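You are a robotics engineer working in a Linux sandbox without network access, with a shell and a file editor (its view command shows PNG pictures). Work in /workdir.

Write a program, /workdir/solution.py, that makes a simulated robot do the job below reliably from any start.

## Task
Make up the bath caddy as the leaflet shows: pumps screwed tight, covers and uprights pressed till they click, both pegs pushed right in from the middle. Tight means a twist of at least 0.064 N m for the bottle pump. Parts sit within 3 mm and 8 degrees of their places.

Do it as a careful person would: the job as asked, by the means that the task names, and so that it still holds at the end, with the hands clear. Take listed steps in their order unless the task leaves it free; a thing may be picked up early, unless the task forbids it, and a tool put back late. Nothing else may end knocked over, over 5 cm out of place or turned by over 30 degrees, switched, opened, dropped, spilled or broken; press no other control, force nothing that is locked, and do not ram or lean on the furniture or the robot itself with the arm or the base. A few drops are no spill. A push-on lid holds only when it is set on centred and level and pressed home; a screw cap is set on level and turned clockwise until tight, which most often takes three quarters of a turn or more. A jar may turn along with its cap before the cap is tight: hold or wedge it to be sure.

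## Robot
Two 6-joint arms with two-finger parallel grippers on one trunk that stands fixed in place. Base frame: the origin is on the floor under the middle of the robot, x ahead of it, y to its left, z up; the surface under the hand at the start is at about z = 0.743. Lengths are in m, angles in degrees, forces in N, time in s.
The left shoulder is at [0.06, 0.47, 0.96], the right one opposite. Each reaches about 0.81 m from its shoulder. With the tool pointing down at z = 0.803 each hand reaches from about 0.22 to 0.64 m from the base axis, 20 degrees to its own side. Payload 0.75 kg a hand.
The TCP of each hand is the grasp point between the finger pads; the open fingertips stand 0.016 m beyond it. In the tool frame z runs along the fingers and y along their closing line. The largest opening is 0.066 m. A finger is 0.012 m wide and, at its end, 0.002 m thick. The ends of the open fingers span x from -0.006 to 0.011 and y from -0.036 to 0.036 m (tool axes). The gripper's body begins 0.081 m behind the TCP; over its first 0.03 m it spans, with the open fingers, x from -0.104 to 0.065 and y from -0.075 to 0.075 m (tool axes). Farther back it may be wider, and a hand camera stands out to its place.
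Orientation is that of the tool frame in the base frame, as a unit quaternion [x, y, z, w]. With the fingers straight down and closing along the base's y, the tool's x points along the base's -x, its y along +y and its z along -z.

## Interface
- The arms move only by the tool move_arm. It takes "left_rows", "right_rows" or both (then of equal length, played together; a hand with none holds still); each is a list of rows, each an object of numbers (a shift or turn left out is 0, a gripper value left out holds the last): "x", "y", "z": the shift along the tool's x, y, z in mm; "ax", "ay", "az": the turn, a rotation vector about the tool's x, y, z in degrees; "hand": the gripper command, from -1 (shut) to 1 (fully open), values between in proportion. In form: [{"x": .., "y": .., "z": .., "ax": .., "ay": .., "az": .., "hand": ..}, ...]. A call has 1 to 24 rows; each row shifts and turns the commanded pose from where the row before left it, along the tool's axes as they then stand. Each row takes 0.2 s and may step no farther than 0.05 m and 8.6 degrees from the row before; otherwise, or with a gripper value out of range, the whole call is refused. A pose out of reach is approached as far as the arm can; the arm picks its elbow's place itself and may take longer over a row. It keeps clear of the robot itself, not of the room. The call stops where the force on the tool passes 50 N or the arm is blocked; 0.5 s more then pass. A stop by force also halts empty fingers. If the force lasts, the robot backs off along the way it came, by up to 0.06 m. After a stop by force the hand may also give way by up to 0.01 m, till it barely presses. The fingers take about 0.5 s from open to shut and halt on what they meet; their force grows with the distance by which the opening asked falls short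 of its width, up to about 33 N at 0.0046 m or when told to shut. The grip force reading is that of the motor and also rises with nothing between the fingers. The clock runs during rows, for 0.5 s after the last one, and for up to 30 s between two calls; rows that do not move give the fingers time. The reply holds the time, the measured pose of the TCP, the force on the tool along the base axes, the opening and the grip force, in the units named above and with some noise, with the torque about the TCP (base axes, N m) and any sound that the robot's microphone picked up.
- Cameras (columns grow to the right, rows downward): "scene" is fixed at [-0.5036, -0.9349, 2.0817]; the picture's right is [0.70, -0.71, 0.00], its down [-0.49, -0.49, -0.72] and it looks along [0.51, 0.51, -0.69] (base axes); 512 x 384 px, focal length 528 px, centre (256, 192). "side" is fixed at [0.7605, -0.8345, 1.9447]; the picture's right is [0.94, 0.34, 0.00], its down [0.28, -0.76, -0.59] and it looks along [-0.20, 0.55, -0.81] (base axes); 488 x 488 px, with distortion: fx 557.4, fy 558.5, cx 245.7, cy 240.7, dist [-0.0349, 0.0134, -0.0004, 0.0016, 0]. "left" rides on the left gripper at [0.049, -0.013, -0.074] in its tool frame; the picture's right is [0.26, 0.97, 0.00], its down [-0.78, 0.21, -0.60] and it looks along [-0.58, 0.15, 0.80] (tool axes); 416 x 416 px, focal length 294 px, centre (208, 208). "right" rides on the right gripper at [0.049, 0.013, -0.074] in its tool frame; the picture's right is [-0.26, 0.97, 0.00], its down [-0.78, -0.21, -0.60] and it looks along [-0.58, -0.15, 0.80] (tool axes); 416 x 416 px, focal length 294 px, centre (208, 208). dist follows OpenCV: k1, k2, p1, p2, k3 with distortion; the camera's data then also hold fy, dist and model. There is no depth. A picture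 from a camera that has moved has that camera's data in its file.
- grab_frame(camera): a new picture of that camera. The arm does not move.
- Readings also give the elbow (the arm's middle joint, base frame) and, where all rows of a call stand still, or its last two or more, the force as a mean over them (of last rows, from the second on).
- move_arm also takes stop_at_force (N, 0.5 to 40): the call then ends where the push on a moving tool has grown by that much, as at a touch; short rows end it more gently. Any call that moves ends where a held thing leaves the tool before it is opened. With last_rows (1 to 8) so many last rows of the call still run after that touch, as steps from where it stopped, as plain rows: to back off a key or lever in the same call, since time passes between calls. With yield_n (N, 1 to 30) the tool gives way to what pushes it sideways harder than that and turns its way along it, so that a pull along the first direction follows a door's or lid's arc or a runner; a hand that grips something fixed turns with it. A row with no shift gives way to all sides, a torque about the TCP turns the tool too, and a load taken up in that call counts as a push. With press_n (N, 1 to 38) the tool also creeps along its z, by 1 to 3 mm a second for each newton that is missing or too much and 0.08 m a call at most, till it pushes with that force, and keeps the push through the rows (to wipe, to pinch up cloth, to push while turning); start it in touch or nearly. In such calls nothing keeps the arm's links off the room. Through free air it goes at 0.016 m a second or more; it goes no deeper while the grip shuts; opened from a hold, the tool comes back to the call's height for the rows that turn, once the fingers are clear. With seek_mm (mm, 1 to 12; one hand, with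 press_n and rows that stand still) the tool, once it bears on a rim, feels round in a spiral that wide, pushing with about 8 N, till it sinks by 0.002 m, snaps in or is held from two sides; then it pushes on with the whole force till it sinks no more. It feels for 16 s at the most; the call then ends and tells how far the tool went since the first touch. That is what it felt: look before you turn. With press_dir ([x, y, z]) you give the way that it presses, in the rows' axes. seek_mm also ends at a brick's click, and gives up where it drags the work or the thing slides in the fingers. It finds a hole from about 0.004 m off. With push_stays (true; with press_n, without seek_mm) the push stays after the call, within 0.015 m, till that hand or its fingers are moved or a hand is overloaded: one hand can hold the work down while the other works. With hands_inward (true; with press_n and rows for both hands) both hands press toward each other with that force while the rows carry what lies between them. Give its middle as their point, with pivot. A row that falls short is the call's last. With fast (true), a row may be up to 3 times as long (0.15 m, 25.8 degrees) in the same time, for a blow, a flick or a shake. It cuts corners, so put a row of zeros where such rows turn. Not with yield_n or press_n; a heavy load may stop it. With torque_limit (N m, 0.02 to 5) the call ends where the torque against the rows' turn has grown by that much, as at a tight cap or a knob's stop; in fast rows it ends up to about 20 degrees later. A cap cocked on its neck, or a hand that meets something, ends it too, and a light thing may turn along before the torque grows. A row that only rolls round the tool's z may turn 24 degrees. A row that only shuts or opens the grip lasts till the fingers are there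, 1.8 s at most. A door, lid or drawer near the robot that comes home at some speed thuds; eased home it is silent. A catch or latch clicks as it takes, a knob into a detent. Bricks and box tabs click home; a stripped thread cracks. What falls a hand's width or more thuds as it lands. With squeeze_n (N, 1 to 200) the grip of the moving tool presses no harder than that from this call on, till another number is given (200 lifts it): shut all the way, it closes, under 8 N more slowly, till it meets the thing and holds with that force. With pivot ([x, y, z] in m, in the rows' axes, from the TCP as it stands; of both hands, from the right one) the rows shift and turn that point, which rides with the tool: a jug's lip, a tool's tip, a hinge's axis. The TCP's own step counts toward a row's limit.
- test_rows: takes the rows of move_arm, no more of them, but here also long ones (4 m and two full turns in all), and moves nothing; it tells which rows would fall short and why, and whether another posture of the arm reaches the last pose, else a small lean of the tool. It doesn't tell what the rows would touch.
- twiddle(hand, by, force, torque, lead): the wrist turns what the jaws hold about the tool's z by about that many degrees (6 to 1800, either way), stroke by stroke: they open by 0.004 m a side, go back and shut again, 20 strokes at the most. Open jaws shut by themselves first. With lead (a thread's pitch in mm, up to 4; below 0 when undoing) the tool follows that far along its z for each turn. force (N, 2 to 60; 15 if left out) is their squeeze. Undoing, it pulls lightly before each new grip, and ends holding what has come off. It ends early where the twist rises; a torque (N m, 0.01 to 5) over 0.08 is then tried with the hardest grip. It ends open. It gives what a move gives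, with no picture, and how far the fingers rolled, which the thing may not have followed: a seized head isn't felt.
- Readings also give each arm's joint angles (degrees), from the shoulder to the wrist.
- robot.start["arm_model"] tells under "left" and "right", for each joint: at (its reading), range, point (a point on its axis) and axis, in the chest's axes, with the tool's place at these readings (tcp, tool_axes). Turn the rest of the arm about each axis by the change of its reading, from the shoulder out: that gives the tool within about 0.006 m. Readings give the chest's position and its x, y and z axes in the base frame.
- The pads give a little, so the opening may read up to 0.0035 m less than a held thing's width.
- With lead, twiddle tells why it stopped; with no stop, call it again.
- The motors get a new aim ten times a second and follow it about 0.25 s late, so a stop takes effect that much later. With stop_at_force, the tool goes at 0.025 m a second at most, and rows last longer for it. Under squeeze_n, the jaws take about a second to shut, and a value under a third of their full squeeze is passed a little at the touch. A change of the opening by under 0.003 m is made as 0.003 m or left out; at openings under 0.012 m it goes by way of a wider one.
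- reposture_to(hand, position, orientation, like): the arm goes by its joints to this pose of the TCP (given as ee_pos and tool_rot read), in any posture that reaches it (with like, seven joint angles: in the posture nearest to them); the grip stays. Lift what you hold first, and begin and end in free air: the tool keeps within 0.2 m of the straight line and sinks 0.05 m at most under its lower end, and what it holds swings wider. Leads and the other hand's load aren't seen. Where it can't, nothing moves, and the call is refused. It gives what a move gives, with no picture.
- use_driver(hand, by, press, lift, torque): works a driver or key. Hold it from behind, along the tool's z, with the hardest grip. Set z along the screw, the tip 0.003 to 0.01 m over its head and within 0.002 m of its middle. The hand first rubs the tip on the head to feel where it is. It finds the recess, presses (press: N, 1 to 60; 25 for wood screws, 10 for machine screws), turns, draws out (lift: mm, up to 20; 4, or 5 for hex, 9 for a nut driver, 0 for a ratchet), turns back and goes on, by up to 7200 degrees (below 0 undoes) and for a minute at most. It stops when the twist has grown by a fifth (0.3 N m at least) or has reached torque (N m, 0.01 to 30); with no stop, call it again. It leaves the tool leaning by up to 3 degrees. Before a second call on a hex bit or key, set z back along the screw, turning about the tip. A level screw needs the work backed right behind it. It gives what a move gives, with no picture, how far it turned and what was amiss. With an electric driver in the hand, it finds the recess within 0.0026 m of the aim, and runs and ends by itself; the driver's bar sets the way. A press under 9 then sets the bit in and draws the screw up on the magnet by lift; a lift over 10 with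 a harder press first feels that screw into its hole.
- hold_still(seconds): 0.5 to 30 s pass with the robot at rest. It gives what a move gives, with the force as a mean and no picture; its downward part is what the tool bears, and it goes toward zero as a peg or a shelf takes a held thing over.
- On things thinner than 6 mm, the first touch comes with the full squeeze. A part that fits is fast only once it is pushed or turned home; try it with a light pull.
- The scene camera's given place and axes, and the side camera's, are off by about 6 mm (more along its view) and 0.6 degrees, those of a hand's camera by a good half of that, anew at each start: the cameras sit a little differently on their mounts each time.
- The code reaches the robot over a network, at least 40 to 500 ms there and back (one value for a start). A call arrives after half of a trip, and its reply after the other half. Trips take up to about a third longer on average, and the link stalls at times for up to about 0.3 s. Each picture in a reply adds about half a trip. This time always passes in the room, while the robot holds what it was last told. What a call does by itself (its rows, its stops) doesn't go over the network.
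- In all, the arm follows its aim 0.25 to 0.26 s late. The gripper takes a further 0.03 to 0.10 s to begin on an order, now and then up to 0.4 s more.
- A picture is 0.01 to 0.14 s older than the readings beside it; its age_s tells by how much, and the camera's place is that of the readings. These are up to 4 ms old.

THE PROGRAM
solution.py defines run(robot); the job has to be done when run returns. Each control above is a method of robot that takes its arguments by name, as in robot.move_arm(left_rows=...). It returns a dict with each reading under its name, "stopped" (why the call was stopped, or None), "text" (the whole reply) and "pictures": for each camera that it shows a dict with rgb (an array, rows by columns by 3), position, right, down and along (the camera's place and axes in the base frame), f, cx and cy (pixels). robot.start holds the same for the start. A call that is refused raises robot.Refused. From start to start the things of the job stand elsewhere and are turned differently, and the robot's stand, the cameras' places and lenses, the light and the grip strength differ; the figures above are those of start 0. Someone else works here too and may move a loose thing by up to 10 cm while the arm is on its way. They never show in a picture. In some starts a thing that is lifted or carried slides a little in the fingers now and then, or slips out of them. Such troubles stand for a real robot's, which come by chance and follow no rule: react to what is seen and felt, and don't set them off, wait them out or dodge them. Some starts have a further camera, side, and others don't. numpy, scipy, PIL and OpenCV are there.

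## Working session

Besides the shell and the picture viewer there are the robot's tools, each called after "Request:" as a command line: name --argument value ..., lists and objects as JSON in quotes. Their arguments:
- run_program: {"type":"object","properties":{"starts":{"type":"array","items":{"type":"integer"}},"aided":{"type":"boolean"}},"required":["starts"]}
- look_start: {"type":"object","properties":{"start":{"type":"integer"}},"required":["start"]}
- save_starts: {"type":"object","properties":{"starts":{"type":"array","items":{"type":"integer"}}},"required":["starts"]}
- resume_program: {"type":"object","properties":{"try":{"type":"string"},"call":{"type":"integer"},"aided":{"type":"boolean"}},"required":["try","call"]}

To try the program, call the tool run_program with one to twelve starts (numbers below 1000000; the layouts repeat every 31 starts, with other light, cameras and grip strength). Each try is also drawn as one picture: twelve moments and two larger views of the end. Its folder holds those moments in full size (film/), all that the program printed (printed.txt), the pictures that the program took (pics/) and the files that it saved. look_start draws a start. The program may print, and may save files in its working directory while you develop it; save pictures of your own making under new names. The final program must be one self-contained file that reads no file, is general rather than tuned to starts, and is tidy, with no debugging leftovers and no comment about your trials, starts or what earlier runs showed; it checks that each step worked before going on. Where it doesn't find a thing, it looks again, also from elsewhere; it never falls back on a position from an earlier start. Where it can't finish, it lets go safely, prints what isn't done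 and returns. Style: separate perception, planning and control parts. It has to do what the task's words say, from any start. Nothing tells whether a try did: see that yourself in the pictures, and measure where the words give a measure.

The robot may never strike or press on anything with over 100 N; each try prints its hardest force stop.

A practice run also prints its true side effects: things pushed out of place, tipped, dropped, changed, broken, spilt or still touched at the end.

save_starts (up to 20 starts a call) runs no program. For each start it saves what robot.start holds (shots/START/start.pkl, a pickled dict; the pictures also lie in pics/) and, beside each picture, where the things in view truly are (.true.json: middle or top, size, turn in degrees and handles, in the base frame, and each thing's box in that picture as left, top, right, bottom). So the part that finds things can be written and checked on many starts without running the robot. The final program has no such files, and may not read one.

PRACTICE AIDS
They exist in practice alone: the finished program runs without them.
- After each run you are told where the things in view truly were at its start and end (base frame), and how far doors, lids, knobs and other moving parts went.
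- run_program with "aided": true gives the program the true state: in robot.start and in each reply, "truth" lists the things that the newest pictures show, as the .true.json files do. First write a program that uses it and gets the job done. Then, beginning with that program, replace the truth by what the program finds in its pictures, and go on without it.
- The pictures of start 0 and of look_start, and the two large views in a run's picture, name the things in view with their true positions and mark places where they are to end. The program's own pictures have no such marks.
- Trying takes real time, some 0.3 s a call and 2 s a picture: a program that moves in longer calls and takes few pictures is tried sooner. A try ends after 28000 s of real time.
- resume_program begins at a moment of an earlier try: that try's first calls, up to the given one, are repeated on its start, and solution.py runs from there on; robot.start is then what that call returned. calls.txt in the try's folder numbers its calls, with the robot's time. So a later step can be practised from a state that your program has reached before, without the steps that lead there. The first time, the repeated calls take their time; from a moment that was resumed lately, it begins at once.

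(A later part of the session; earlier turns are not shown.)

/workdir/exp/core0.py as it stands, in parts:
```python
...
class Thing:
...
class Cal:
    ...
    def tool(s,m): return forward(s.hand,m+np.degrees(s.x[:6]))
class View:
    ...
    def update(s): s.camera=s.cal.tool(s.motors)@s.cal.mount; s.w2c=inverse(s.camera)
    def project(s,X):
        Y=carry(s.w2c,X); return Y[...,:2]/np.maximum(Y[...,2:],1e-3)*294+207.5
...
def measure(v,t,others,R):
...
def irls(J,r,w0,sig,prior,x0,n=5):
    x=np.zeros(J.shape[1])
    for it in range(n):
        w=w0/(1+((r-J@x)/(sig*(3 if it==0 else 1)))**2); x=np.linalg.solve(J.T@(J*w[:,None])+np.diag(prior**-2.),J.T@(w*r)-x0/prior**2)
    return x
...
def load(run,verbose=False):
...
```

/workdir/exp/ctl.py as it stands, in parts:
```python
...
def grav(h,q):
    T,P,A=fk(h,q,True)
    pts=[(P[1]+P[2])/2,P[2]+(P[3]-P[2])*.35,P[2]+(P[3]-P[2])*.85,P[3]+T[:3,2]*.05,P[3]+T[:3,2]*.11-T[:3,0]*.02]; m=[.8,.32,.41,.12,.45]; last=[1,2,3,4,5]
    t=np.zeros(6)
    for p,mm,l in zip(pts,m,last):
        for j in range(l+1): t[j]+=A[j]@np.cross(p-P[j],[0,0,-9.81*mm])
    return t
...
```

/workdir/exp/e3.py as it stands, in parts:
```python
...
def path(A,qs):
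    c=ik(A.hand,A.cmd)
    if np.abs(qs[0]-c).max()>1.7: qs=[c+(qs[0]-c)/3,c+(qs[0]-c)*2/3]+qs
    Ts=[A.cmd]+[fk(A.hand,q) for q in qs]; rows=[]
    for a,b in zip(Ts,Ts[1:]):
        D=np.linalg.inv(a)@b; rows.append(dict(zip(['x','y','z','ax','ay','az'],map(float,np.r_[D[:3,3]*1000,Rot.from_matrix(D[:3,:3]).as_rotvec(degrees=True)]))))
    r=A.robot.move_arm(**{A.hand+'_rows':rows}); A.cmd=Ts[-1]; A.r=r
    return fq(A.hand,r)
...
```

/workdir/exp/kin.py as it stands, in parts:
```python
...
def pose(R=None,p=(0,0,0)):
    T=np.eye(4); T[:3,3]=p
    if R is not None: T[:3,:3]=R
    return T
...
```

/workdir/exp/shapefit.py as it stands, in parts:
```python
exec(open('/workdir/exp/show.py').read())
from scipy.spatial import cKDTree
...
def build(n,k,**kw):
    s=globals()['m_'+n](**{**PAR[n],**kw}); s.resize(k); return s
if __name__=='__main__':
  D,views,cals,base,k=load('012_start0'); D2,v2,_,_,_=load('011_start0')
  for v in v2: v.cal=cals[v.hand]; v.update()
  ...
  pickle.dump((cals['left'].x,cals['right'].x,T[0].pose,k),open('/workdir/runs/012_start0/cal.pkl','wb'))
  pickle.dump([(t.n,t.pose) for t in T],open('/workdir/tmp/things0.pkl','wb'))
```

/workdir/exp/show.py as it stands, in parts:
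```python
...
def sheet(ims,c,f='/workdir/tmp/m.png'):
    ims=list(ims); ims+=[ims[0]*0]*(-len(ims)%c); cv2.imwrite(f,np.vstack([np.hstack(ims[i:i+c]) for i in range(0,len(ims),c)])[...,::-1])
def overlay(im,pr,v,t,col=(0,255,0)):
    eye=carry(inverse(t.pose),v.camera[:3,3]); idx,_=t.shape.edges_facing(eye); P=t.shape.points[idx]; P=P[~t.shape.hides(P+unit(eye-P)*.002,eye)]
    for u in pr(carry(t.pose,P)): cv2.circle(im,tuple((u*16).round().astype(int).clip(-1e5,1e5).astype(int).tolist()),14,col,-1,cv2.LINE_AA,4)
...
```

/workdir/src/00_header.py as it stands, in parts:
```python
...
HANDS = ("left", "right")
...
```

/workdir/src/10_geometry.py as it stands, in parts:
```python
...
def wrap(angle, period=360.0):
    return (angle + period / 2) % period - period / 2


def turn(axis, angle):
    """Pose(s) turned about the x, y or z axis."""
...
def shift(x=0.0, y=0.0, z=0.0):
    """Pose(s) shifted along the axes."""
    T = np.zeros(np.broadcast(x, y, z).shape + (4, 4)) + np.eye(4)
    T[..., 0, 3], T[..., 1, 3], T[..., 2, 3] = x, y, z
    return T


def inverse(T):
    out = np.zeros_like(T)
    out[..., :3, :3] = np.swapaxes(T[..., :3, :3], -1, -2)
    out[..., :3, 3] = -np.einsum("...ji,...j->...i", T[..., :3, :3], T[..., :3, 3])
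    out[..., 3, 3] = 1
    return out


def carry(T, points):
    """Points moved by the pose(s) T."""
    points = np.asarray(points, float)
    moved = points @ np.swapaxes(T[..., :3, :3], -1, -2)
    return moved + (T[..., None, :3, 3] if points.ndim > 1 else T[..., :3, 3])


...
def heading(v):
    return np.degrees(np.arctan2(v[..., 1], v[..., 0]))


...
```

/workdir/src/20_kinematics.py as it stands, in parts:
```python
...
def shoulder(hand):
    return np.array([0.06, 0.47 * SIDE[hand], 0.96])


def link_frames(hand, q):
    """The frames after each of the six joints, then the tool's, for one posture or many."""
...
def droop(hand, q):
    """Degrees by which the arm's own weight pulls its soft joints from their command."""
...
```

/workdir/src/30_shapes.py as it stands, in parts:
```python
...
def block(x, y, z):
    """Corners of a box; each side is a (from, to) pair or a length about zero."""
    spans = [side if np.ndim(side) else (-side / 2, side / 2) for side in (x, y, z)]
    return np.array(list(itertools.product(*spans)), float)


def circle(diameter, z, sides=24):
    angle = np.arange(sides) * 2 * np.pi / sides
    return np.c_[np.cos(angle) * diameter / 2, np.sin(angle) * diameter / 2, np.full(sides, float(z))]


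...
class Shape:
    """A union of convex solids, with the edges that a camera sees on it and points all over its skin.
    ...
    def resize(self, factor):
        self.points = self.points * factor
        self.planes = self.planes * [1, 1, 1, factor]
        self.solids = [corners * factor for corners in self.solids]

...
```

```bash
cd /workdir && export OMP_NUM_THREADS=1; cat > exp/poe.py <<'EOF'
exec(open('/workdir/exp/shapefit.py').read().split("if __name__=='__main__':\n  D,")[0])
sys.path.insert(0,'/workdir/exp'); from ctl import grav
NM=[f+'.'+a for f in('sh','waist','upper','elbow','fore','wrist','cam') for a in('x','y','z','rx','ry','rz')]+[f'{a}{j}' for a in('grav','sgn','lag','sin','cos') for j in range(6)]+['f','k1']; K=len(NM)
for run in ['012_start0']+[f'011_start{i}' for i in (2,3,4,5,7,9)]:
  D,views,cals,base,k=load(run)
  if run[:3]=='012':
    D2,v2,_,_,_=load('011_start0')
    for v in v2: v.cal=cals[v.hand]; v.update()
    for v in views: v.mask=[w for w in v2 if w.hand==v.hand][0].mask
    views=[v for v in views+v2 if v.e['tag'] not in('grip','own','leaflet')]
    T=[Thing(build(n,k),p) for n,p in pickle.load(open('/workdir/tmp/things0.pkl','rb'))]
  else: T=[Thing(build('base',k),base.pose)]
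  Js=[];rs=[];ws=[]
  for v in views:
    q=v.motors+np.degrees(v.cal.x[:6]); F=link_frames(v.hand,q); F=[shift(*shoulder(v.hand)),*F[:5],v.camera]; G=grav(v.hand,q)
    for i,t in enumerate(T):
        m=measure(v,t,T,2.5)
        if not m: continue
        st=4 if len(T)>1 else 1
        X,Y,gc,g,r=[a[::st] for a in lin(m)]; J=np.zeros((len(r),2*K+2+3*len(T)),'f4'); o=K*HANDS.index(v.hand)
        A=-np.hstack([np.c_[g@f[:3,:3]*.001,np.cross(X-f[:3,3],g)@f[:3,:3]/57.3] for f in F]); Q=A[:,[5,10,22,27,34,33]]; u=Y[:,:2]/Y[:,2:]; rad=(u*m['n'][::st]).sum(1)*2.94
        J[:,o:o+K]=np.c_[A,Q*G,Q*np.tanh(G/.03),Q*np.tanh((v.e['aim']+droop(v.hand,q)-v.motors)/.1),Q*np.sin(np.radians(q)),Q*np.cos(np.radians(q)),rad,rad*(u*u).sum(1)]
        d=X-t.pose[:3,3]; J[:,2*K]=g[:,2]*.001; J[:,2*K+1]=(d*g).sum(1)*.01; J[:,2*K+2+3*i:2*K+5+3*i]=np.c_[g[:,:2]*.001,np.cross(d,g)[:,2]/57.3]
        Js.append(J);rs.append(r);ws.append(m['w'][::st])
  J=np.vstack(Js).astype(float);r=np.concatenate(rs);w0=np.concatenate(ws)
  std=[5,10,22,27,34,33,36,37,38,39,40,41]; c=list(np.r_[std,np.array(std)+K,2*K:J.shape[1]])
  e=r-J@irls(J,r,w0,.6,np.full(J.shape[1],1.),0); w=w0/(1+(e/.6)**2); H=J.T@(J*w[:,None])+np.eye(J.shape[1])*.05; b=J.T@(w*r)
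  def cost(c): x=np.linalg.solve(H[np.ix_(c,c)],b[c]); return (w*r*r).sum()-b[c]@x,x
  s=f'{run} {cost(c)[0]:.0f}:'
  for it in range(7):
    j=min((j for j in range(2*K) if j not in c),key=lambda j:cost(c+[j])[0]); c.append(j); v,x=cost(c); s+=f' {"LR"[j//K]}.{NM[j%K]}={x[-1]:.2f}({v:.0f})'
  print(s)
EOF
python3 exp/poe.py
```

```text
012_start0 3535: R.sh.y=-1.65(3345) R.sh.rx=0.17(3119) R.fore.z=0.55(3028) R.wrist.z=-0.68(2978) R.wrist.rz=0.05(2950) L.sh.rx=-0.07(2922) L.sh.ry=-0.08(2902)
011_start2 445: R.sh.ry=-0.59(352) R.sh.y=-1.92(333) L.sh.ry=0.29(313) R.cos5=-0.10(303) R.wrist.z=0.67(296) L.lag0=-0.01(291) L.waist.rx=0.08(286)
011_start3 513: L.waist.y=-1.36(483) L.grav1=-0.04(460) L.sin2=-0.29(436) L.cos3=-0.16(423) L.lag4=0.04(405) L.upper.rz=0.18(393) L.grav3=0.31(382)
011_start4 387: L.sh.y=-3.49(343) L.elbow.z=1.14(328) R.cos3=0.16(314) L.sin5=0.07(305) L.waist.y=-0.81(297) L.waist.rx=0.10(292) L.lag2=-0.01(286)
011_start5 842: L.grav2=-0.97(540) R.waist.y=1.40(501) R.lag5=0.08(472) L.fore.rz=-0.08(448) R.sh.rx=-0.32(427) L.sh.y=-3.98(369) L.sgn3=0.06(349)
011_start7 936: R.wrist.rz=0.36(647) R.cos3=0.37(587) R.fore.y=-2.11(544) L.sh.ry=-0.44(499) R.sgn4=-0.04(472) L.sin2=-0.25(447) R.waist.y=-1.11(422)
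011_start9 495: L.upper.rx=0.07(451) R.sh.ry=0.30(413) L.fore.y=-0.86(387) L.wrist.z=-1.06(370) L.sgn3=0.05(353) R.lag3=0.02(341) R.cos0=0.14(329)
```

```bash
cd /workdir && export OMP_NUM_THREADS=1; cat > exp/grip.py <<'EOF'
exec(open('/workdir/exp/show.py').read())
D,views,cals,base,k=load('012_start0')
G=[v for v in views if v.e['tag']=='grip']
for v in G:
    v.camera=inverse(cals['left'].tool(v.e['motors']['left']))@v.camera; v.w2c=inverse(v.camera)
if __name__=='__main__':
  print([(round(heading(v.camera[:,3])),round(v.camera[2,3],2)) for v in G])
  ims=[]
  for grp,c,half,step in((G[:11],-.035,.075,.01),(G[11:22],-.035,.075,.01),(G[22:],-.12,.15,.02)):
    for az in(0,90,-90,180):
        v=min(grp,key=lambda v:abs(wrap(heading(v.camera[:,3])-az))); S=440; res=2*half/S
        ax=np.array([0,1,0.]) if az%180==0 else np.array([1.,0,0]); K=np.array([[294,0,207.5],[0,294,207.5],[0,0,1]])
        M=np.zeros((4,3)); M[:3,0]=ax*res; M[2,1]=res; M[:3,2]=-ax*half+[0,0,c-half]; M[3,2]=1
        im=cv2.warpPerspective(((v.rgb/255.)**.6*255).astype('u1'),K@v.w2c[:3]@M,(S,S),flags=cv2.INTER_CUBIC|cv2.WARP_INVERSE_MAP)
        for a in np.arange(-.3,.3,step):
            u=int((a+half)/res); w=int((a-c+half)/res)
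            for b in np.arange(-.3,.3,step): cv2.circle(im,(u,int((b-c+half)/res)),1,(255,0,0),-1)
            if round(a/step)%2==0: cv2.putText(im,'%d'%round(a*1000),(u-10,S-4),0,.38,(255,255,0)); cv2.putText(im,'%d'%round(a*1000),(0,w+4),0,.38,(255,255,0))
        cv2.putText(im,'az %d'%heading(v.camera[:,3]),(200,14),0,.5,(255,255,0)); ims.append(im)
  sheet(ims,4)
EOF
python3 exp/grip.py
```

```text
[(13, np.float64(-0.06)), (-16, np.float64(-0.06)), (-47, np.float64(-0.06)), (-76, np.float64(-0.06)), (-107, np.float64(-0.06)), (-136, np.float64(-0.06)), (-167, np.float64(-0.06)), (163, np.float64(-0.06)), (133, np.float64(-0.06)), (104, np.float64(-0.06)), (73, np.float64(-0.06)), (73, np.float64(-0.06)), (103, np.float64(-0.06)), (133, np.float64(-0.06)), (163, np.float64(-0.06)), (-167, np.float64(-0.06)), (-137, np.float64(-0.06)), (-107, np.float64(-0.06)), (-77, np.float64(-0.06)), (-47, np.float64(-0.06)), (-17, np.float64(-0.06)), (13, np.float64(-0.06)), (60, np.float64(-0.16)), (30, np.float64(-0.16)), (1, np.float64(-0.15)), (-29, np.float64(-0.16)), (-59, np.float64(-0.16)), (-89, np.float64(-0.16)), (-120, np.float64(-0.15)), (-149, np.float64(-0.15)), (-179, np.float64(-0.15)), (151, np.float64(-0.15)), (121, np.float64(-0.15))]
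```

View /workdir/tmp/m.png

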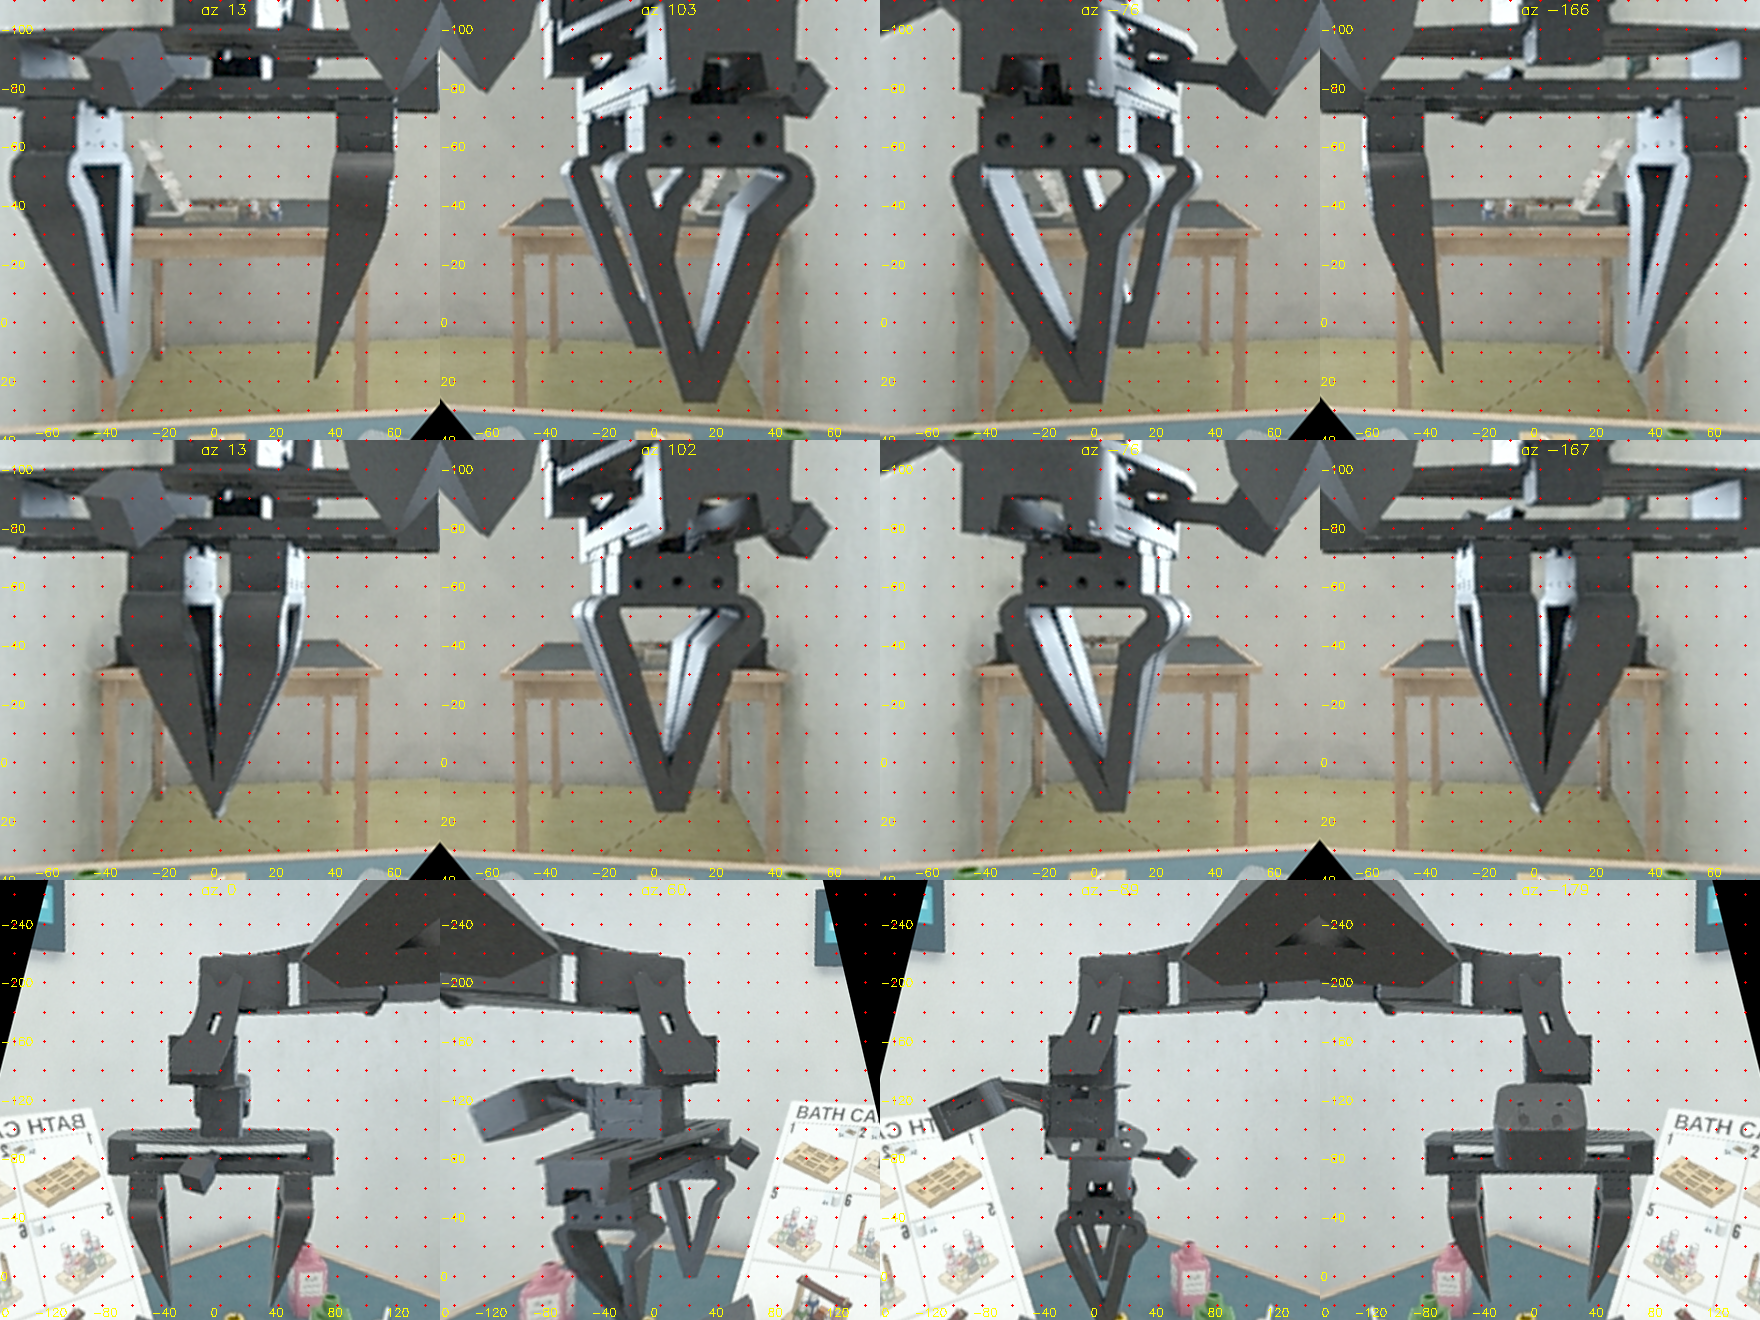

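```bash
cd /workdir && export OMP_NUM_THREADS=1; cat > exp/grip2.py <<'EOF'
exec(open('/workdir/exp/grip.py').read().split("if __name__")[0])
from scipy.spatial import cKDTree
P=dict(z0=16.5,a0=-2.5,b0=7.5,t0=1.5,i0=0.,z1=-24,a1=-19,b1=20,t1=20,i1=1.,z2=-47,a2=-28,b2=28,t2=25,i2=2.)
def fing(p,op):
    f=np.vstack([block((p[f'a{i}'],p[f'b{i}']),(p[f'i{i}'],p[f't{i}']),(p[f'z{i}'],)*2) for i in range(2)])+[0,op*500,0]
    g=np.vstack([block((p[f'a{i}'],p[f'b{i}']),(p[f'i{i}'],p[f't{i}']),(p[f'z{i}'],)*2) for i in (1,2)])+[0,op*500,0]
    s=Shape([f,f*[1,-1,1],g,g*[1,-1,1]],[],2.03); s.sharp[:]=False; return s
O=[v for v in views if v.e['tag']=='own']
for v in O: v.camera=v.cal.mount; v.w2c=inverse(v.camera); v.mask=v.mask*0+50; v.op=v.e['opening'][v.hand]
for v in G: v.op=v.e['opening']['left']
for R in(4,4,3,2,2,2):
    Js=[];rs=[];C={}
    for v in G[:22]:
        op=round(v.op*500)/500
        if op not in C:
            s=fing(P,op); dP=[]
            for n in P:
                q=fing({**P,n:P[n]+.003},op).points; d=(q[cKDTree(q).query(s.points)[1]]-s.points)/.003; d[np.linalg.norm(d,axis=1)>.003]=0; dP.append(d)
            C[op]=(Thing(s,np.eye(4)),np.array(dP))
        t,dP=C[op]; m=measure(v,t,[t],R)
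        X,Y,gc,g,r=lin(m); Js.append(np.c_[np.einsum('pnk,nk->np',dP[:,m['idx']],g),g[:,1]*.001]); rs.append(r)
    r=np.concatenate(rs); x=irls(np.vstack(Js),r,1,R/3,np.array([.01 if n in('z1','z2') else 1. for n in P]+[1]),0)
    for n,d in zip(P,x): P[n]+=d
print(np.median(abs(r)),x[-1],' '.join(f'{n}={v:.1f}' for n,v in P.items()))
ims=[]
for v in O[1:4:2]+O[4:5]+O[9:]:
    im=cv2.resize(((v.rgb/255.)**.6*255).astype('u1'),None,fx=1,fy=1); overlay(im,v.project,v,Thing(fing(P,v.op),np.eye(4))); ims.append(im)
sheet(ims,4)
EOF
python3 exp/grip2.py
```

```text
0.4582136813551312 -0.0727989877251484 z0=16.6 a0=-1.1 b0=8.2 t0=0.8 i0=-0.3 z1=-24.0 a1=-16.6 b1=16.0 t1=19.1 i1=3.9 z2=-47.0 a2=-25.4 b2=26.2 t2=25.9 i2=6.2
```

View /workdir/tmp/m.png

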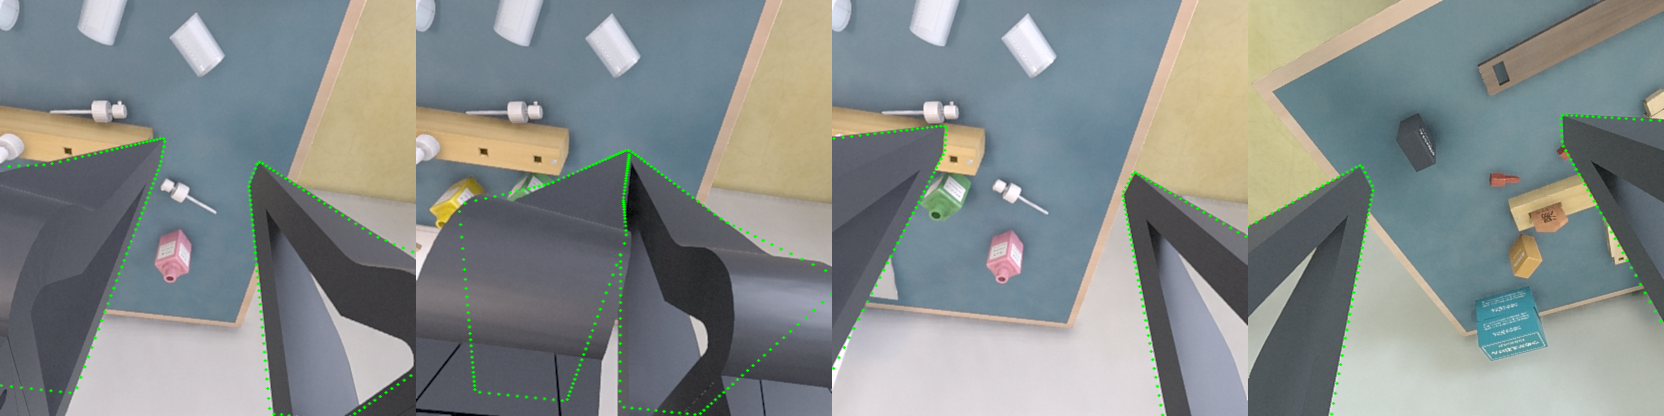

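```bash
cd /workdir && export OMP_NUM_THREADS=1; cat > exp/colours.py <<'EOF'
exec(open('/workdir/exp/show.py').read())
def logc(c): return np.log(np.asarray(c,'f4')+12)@np.array([[1,-1,0],[0,-1,1],[1/3,1/3,1/3]],'f4').T
out={}; mats=[]
rng=np.random.default_rng(0)
for s in range(11):
    D,views,cals,base,k=load(f'011_start{s}'); b=D['truth'][0]
    B=shift(*b['centre'][:2],b['foot_top_z'][0])@turn('z',b['yaw'])
    if B[:,0]@base.pose[:,0]<0: B=B@turn('z',180)
    G=base.pose@inverse(B); z=base.pose[2,3]; mm={h:[] for h in HANDS}
    for v in views:
        def px(X):
            uv=v.project(X).round().astype(int); uv=uv[(uv>=0).all(1)&(uv<416).all(1)]; uv=uv[v.mask[uv[:,1],uv[:,0]]>2]; return v.image[uv[:,1],uv[:,0]]
        c=logc(px(np.c_[rng.uniform(.3,.8,3000),rng.uniform(-.55,.55,3000),np.full(3000,z)])); c=c[c[:,1]-c[:,0]>.1]; mat=np.median(c,0); mm[v.hand].append(mat)
        out.setdefault('mat',[]).append(c[:12]-mat)
        for t in D['truth']:
            n=t['name']; p=np.array(t['centre'])
            if 'base' in n: p=carry(B,[.06,0,.028])
            if 'refill' in n: p[2]+=.025
            if 'token' in n: p[2]+=.02
            if n=='bottle pump':
                if t['tilt']>20: continue
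                p[2]+=.025
            if 'peg' in n: p=carry(shift(*p)@turn('z',t['yaw']),[-.012,0,0])
            out.setdefault(n,[]).append(logc(px(carry(G,p)+rng.normal(0,.0015,(3,3))))-mat)
    print(s,[(np.mean(m,0),np.std(m,0)) for m in mm.values()])
im=np.full((700,1400,3),255,'u1'); col={'mat':(0,130,130),'caddy base':(200,170,110),'blue':(0,0,255),'pink':(255,100,200),'green':(0,180,0),'yellow':(220,220,0),'orange':(255,130,0),'black':(0,0,0),'wooden':(150,0,200),'caddy handle':(110,60,20),'locking':(255,0,0),'bottle':(150,150,150),'clear':(100,200,255)}
for n,c in out.items():
    c=np.vstack(c); print(n,np.median(c,0),np.percentile(c,10,0),np.percentile(c,90,0)); cc=[v for k,v in col.items() if n.startswith(k)][0]
    for a in c[:3000]: cv2.circle(im,(int(220+a[0]*260),int(200-a[1]*200)),1,cc,-1); cv2.circle(im,(int(870+(a[0]-a[1])*150),int(350-a[2]*220)),1,cc,-1)
cv2.imwrite('tmp/m.png',im[...,::-1])
EOF
python3 exp/colours.py
```

```text
0 [(array([-0.2 ,  0.13,  4.51], dtype=float32), array([0.02, 0.01, 0.08], dtype=float32)), (array([-0.27,  0.06,  4.52], dtype=float32), array([0.01, 0.  , 0.04], dtype=float32))]
1 [(array([-0.1 ,  0.26,  4.7 ], dtype=float32), array([0.01, 0.01, 0.12], dtype=float32)), (array([-0.18,  0.25,  4.62], dtype=float32), array([0.01, 0.01, 0.12], dtype=float32))]
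2 [(array([-0.22,  0.02,  4.54], dtype=float32), array([0.01, 0.  , 0.05], dtype=float32)), (array([-0.12,  0.  ,  4.48], dtype=float32), array([0.01, 0.  , 0.1 ], dtype=float32))]
3 [(array([-0.19,  0.06,  4.63], dtype=float32), array([0.01, 0.01, 0.06], dtype=float32)), (array([-0.19,  0.13,  4.45], dtype=float32), array([0.01, 0.01, 0.06], dtype=float32))]
4 [(array([-0.17,  0.12,  4.61], dtype=float32), array([0.01, 0.01, 0.06], dtype=float32)), (array([-0.18, -0.01,  4.56], dtype=float32), array([0.01, 0.01, 0.07], dtype=float32))]
5 [(array([-0.11,  0.17,  4.69], dtype=float32), array([0.01, 0.01, 0.05], dtype=float32)), (array([-0.11,  0.17,  4.65], dtype=float32), array([0.01, 0.01, 0.06], dtype=float32))]
6 [(array([-0.23,  0.09,  4.3 ], dtype=float32), array([0.01, 0.01, 0.06], dtype=float32)), (array([-0.28,  0.06,  4.37], dtype=float32), array([0.01, 0.01, 0.05], dtype=float32))]
7 [(array([-0.13,  0.05,  4.49], dtype=float32), array([0.01, 0.  , 0.07], dtype=float32)), (array([-0.22,  0.07,  4.53], dtype=float32), array([0.01, 0.  , 0.06], dtype=float32))]
8 [(array([-0.17, -0.03,  4.72], dtype=float32), array([0.01, 0.  , 0.05], dtype=float32)), (array([-0.21,  0.08,  4.7 ], dtype=float32), array([0.01, 0.  , 0.07], dtype=float32))]
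9 [(array([-0.14,  0.11,  4.76], dtype=float32), array([0.01, 0.  , 0.05], dtype=float32)), (array([-0.09,  0.05,  4.74], dtype=float32), array([0.01, 0.  , 0.04], dtype=float32))]
10 [(array([-0.24,  0.13,  4.39], dtype=float32), array([0.01, 0.01, 0.07], dtype=float32)), (array([-0.14,  0.14,  4.51], dtype=float32), array([0.01, 0.  , 0.08], dtype=float32))]
mat [ 0.  0. -0.] [-0.04 -0.03 -0.27] [0.04 0.03 0.12]
caddy base [ 0.31 -0.43  0.7 ] [ 0.22 -0.53  0.59] [ 0.38 -0.31  0.84]
blue refill bottle [-0.16  0.48 -0.51] [-0.56  0.25 -1.42] [ 0.09  0.65 -0.16]
pink refill bottle [0.71 0.06 0.27] [ 0.56 -0.06 -0.43] [0.84 0.16 0.55]
green refill bottle [-0.32 -0.75 -0.35] [-0.41 -1.01 -0.92] [-0.17 -0.56  0.07]
yellow refill bottle [ 0.39 -1.71 -0.16] [ 0.32 -2.25 -0.67] [ 0.46 -1.02  0.25]
orange wrapped soap [ 0.59 -0.82  0.24] [ 0.45 -1.22 -0.12] [ 0.7  -0.48  0.48]
black wrapped soap [ 0.13 -0.07 -0.43] [ 0.08 -0.15 -0.95] [ 0.19 -0.01 -0.11]
wooden bath token [ 0.58 -0.5   0.19] [ 0.48 -0.76 -0.15] [ 0.66 -0.33  0.42]
caddy handle [ 0.39 -0.25 -0.1 ] [ 0.28 -0.35 -0.37] [ 0.48 -0.13  0.17]
locking peg [ 0.92 -0.31 -0.08] [ 0.74 -0.58 -0.65] [ 1.09 -0.17  0.18]
clear pump cover [ 0.15 -0.1   0.7 ] [ 0.1  -0.17  0.4 ] [ 0.19 -0.05  0.91]
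bottle pump [ 0.18 -0.14  0.6 ] [ 0.14 -0.21  0.25] [ 0.23 -0.08  0.87]
```

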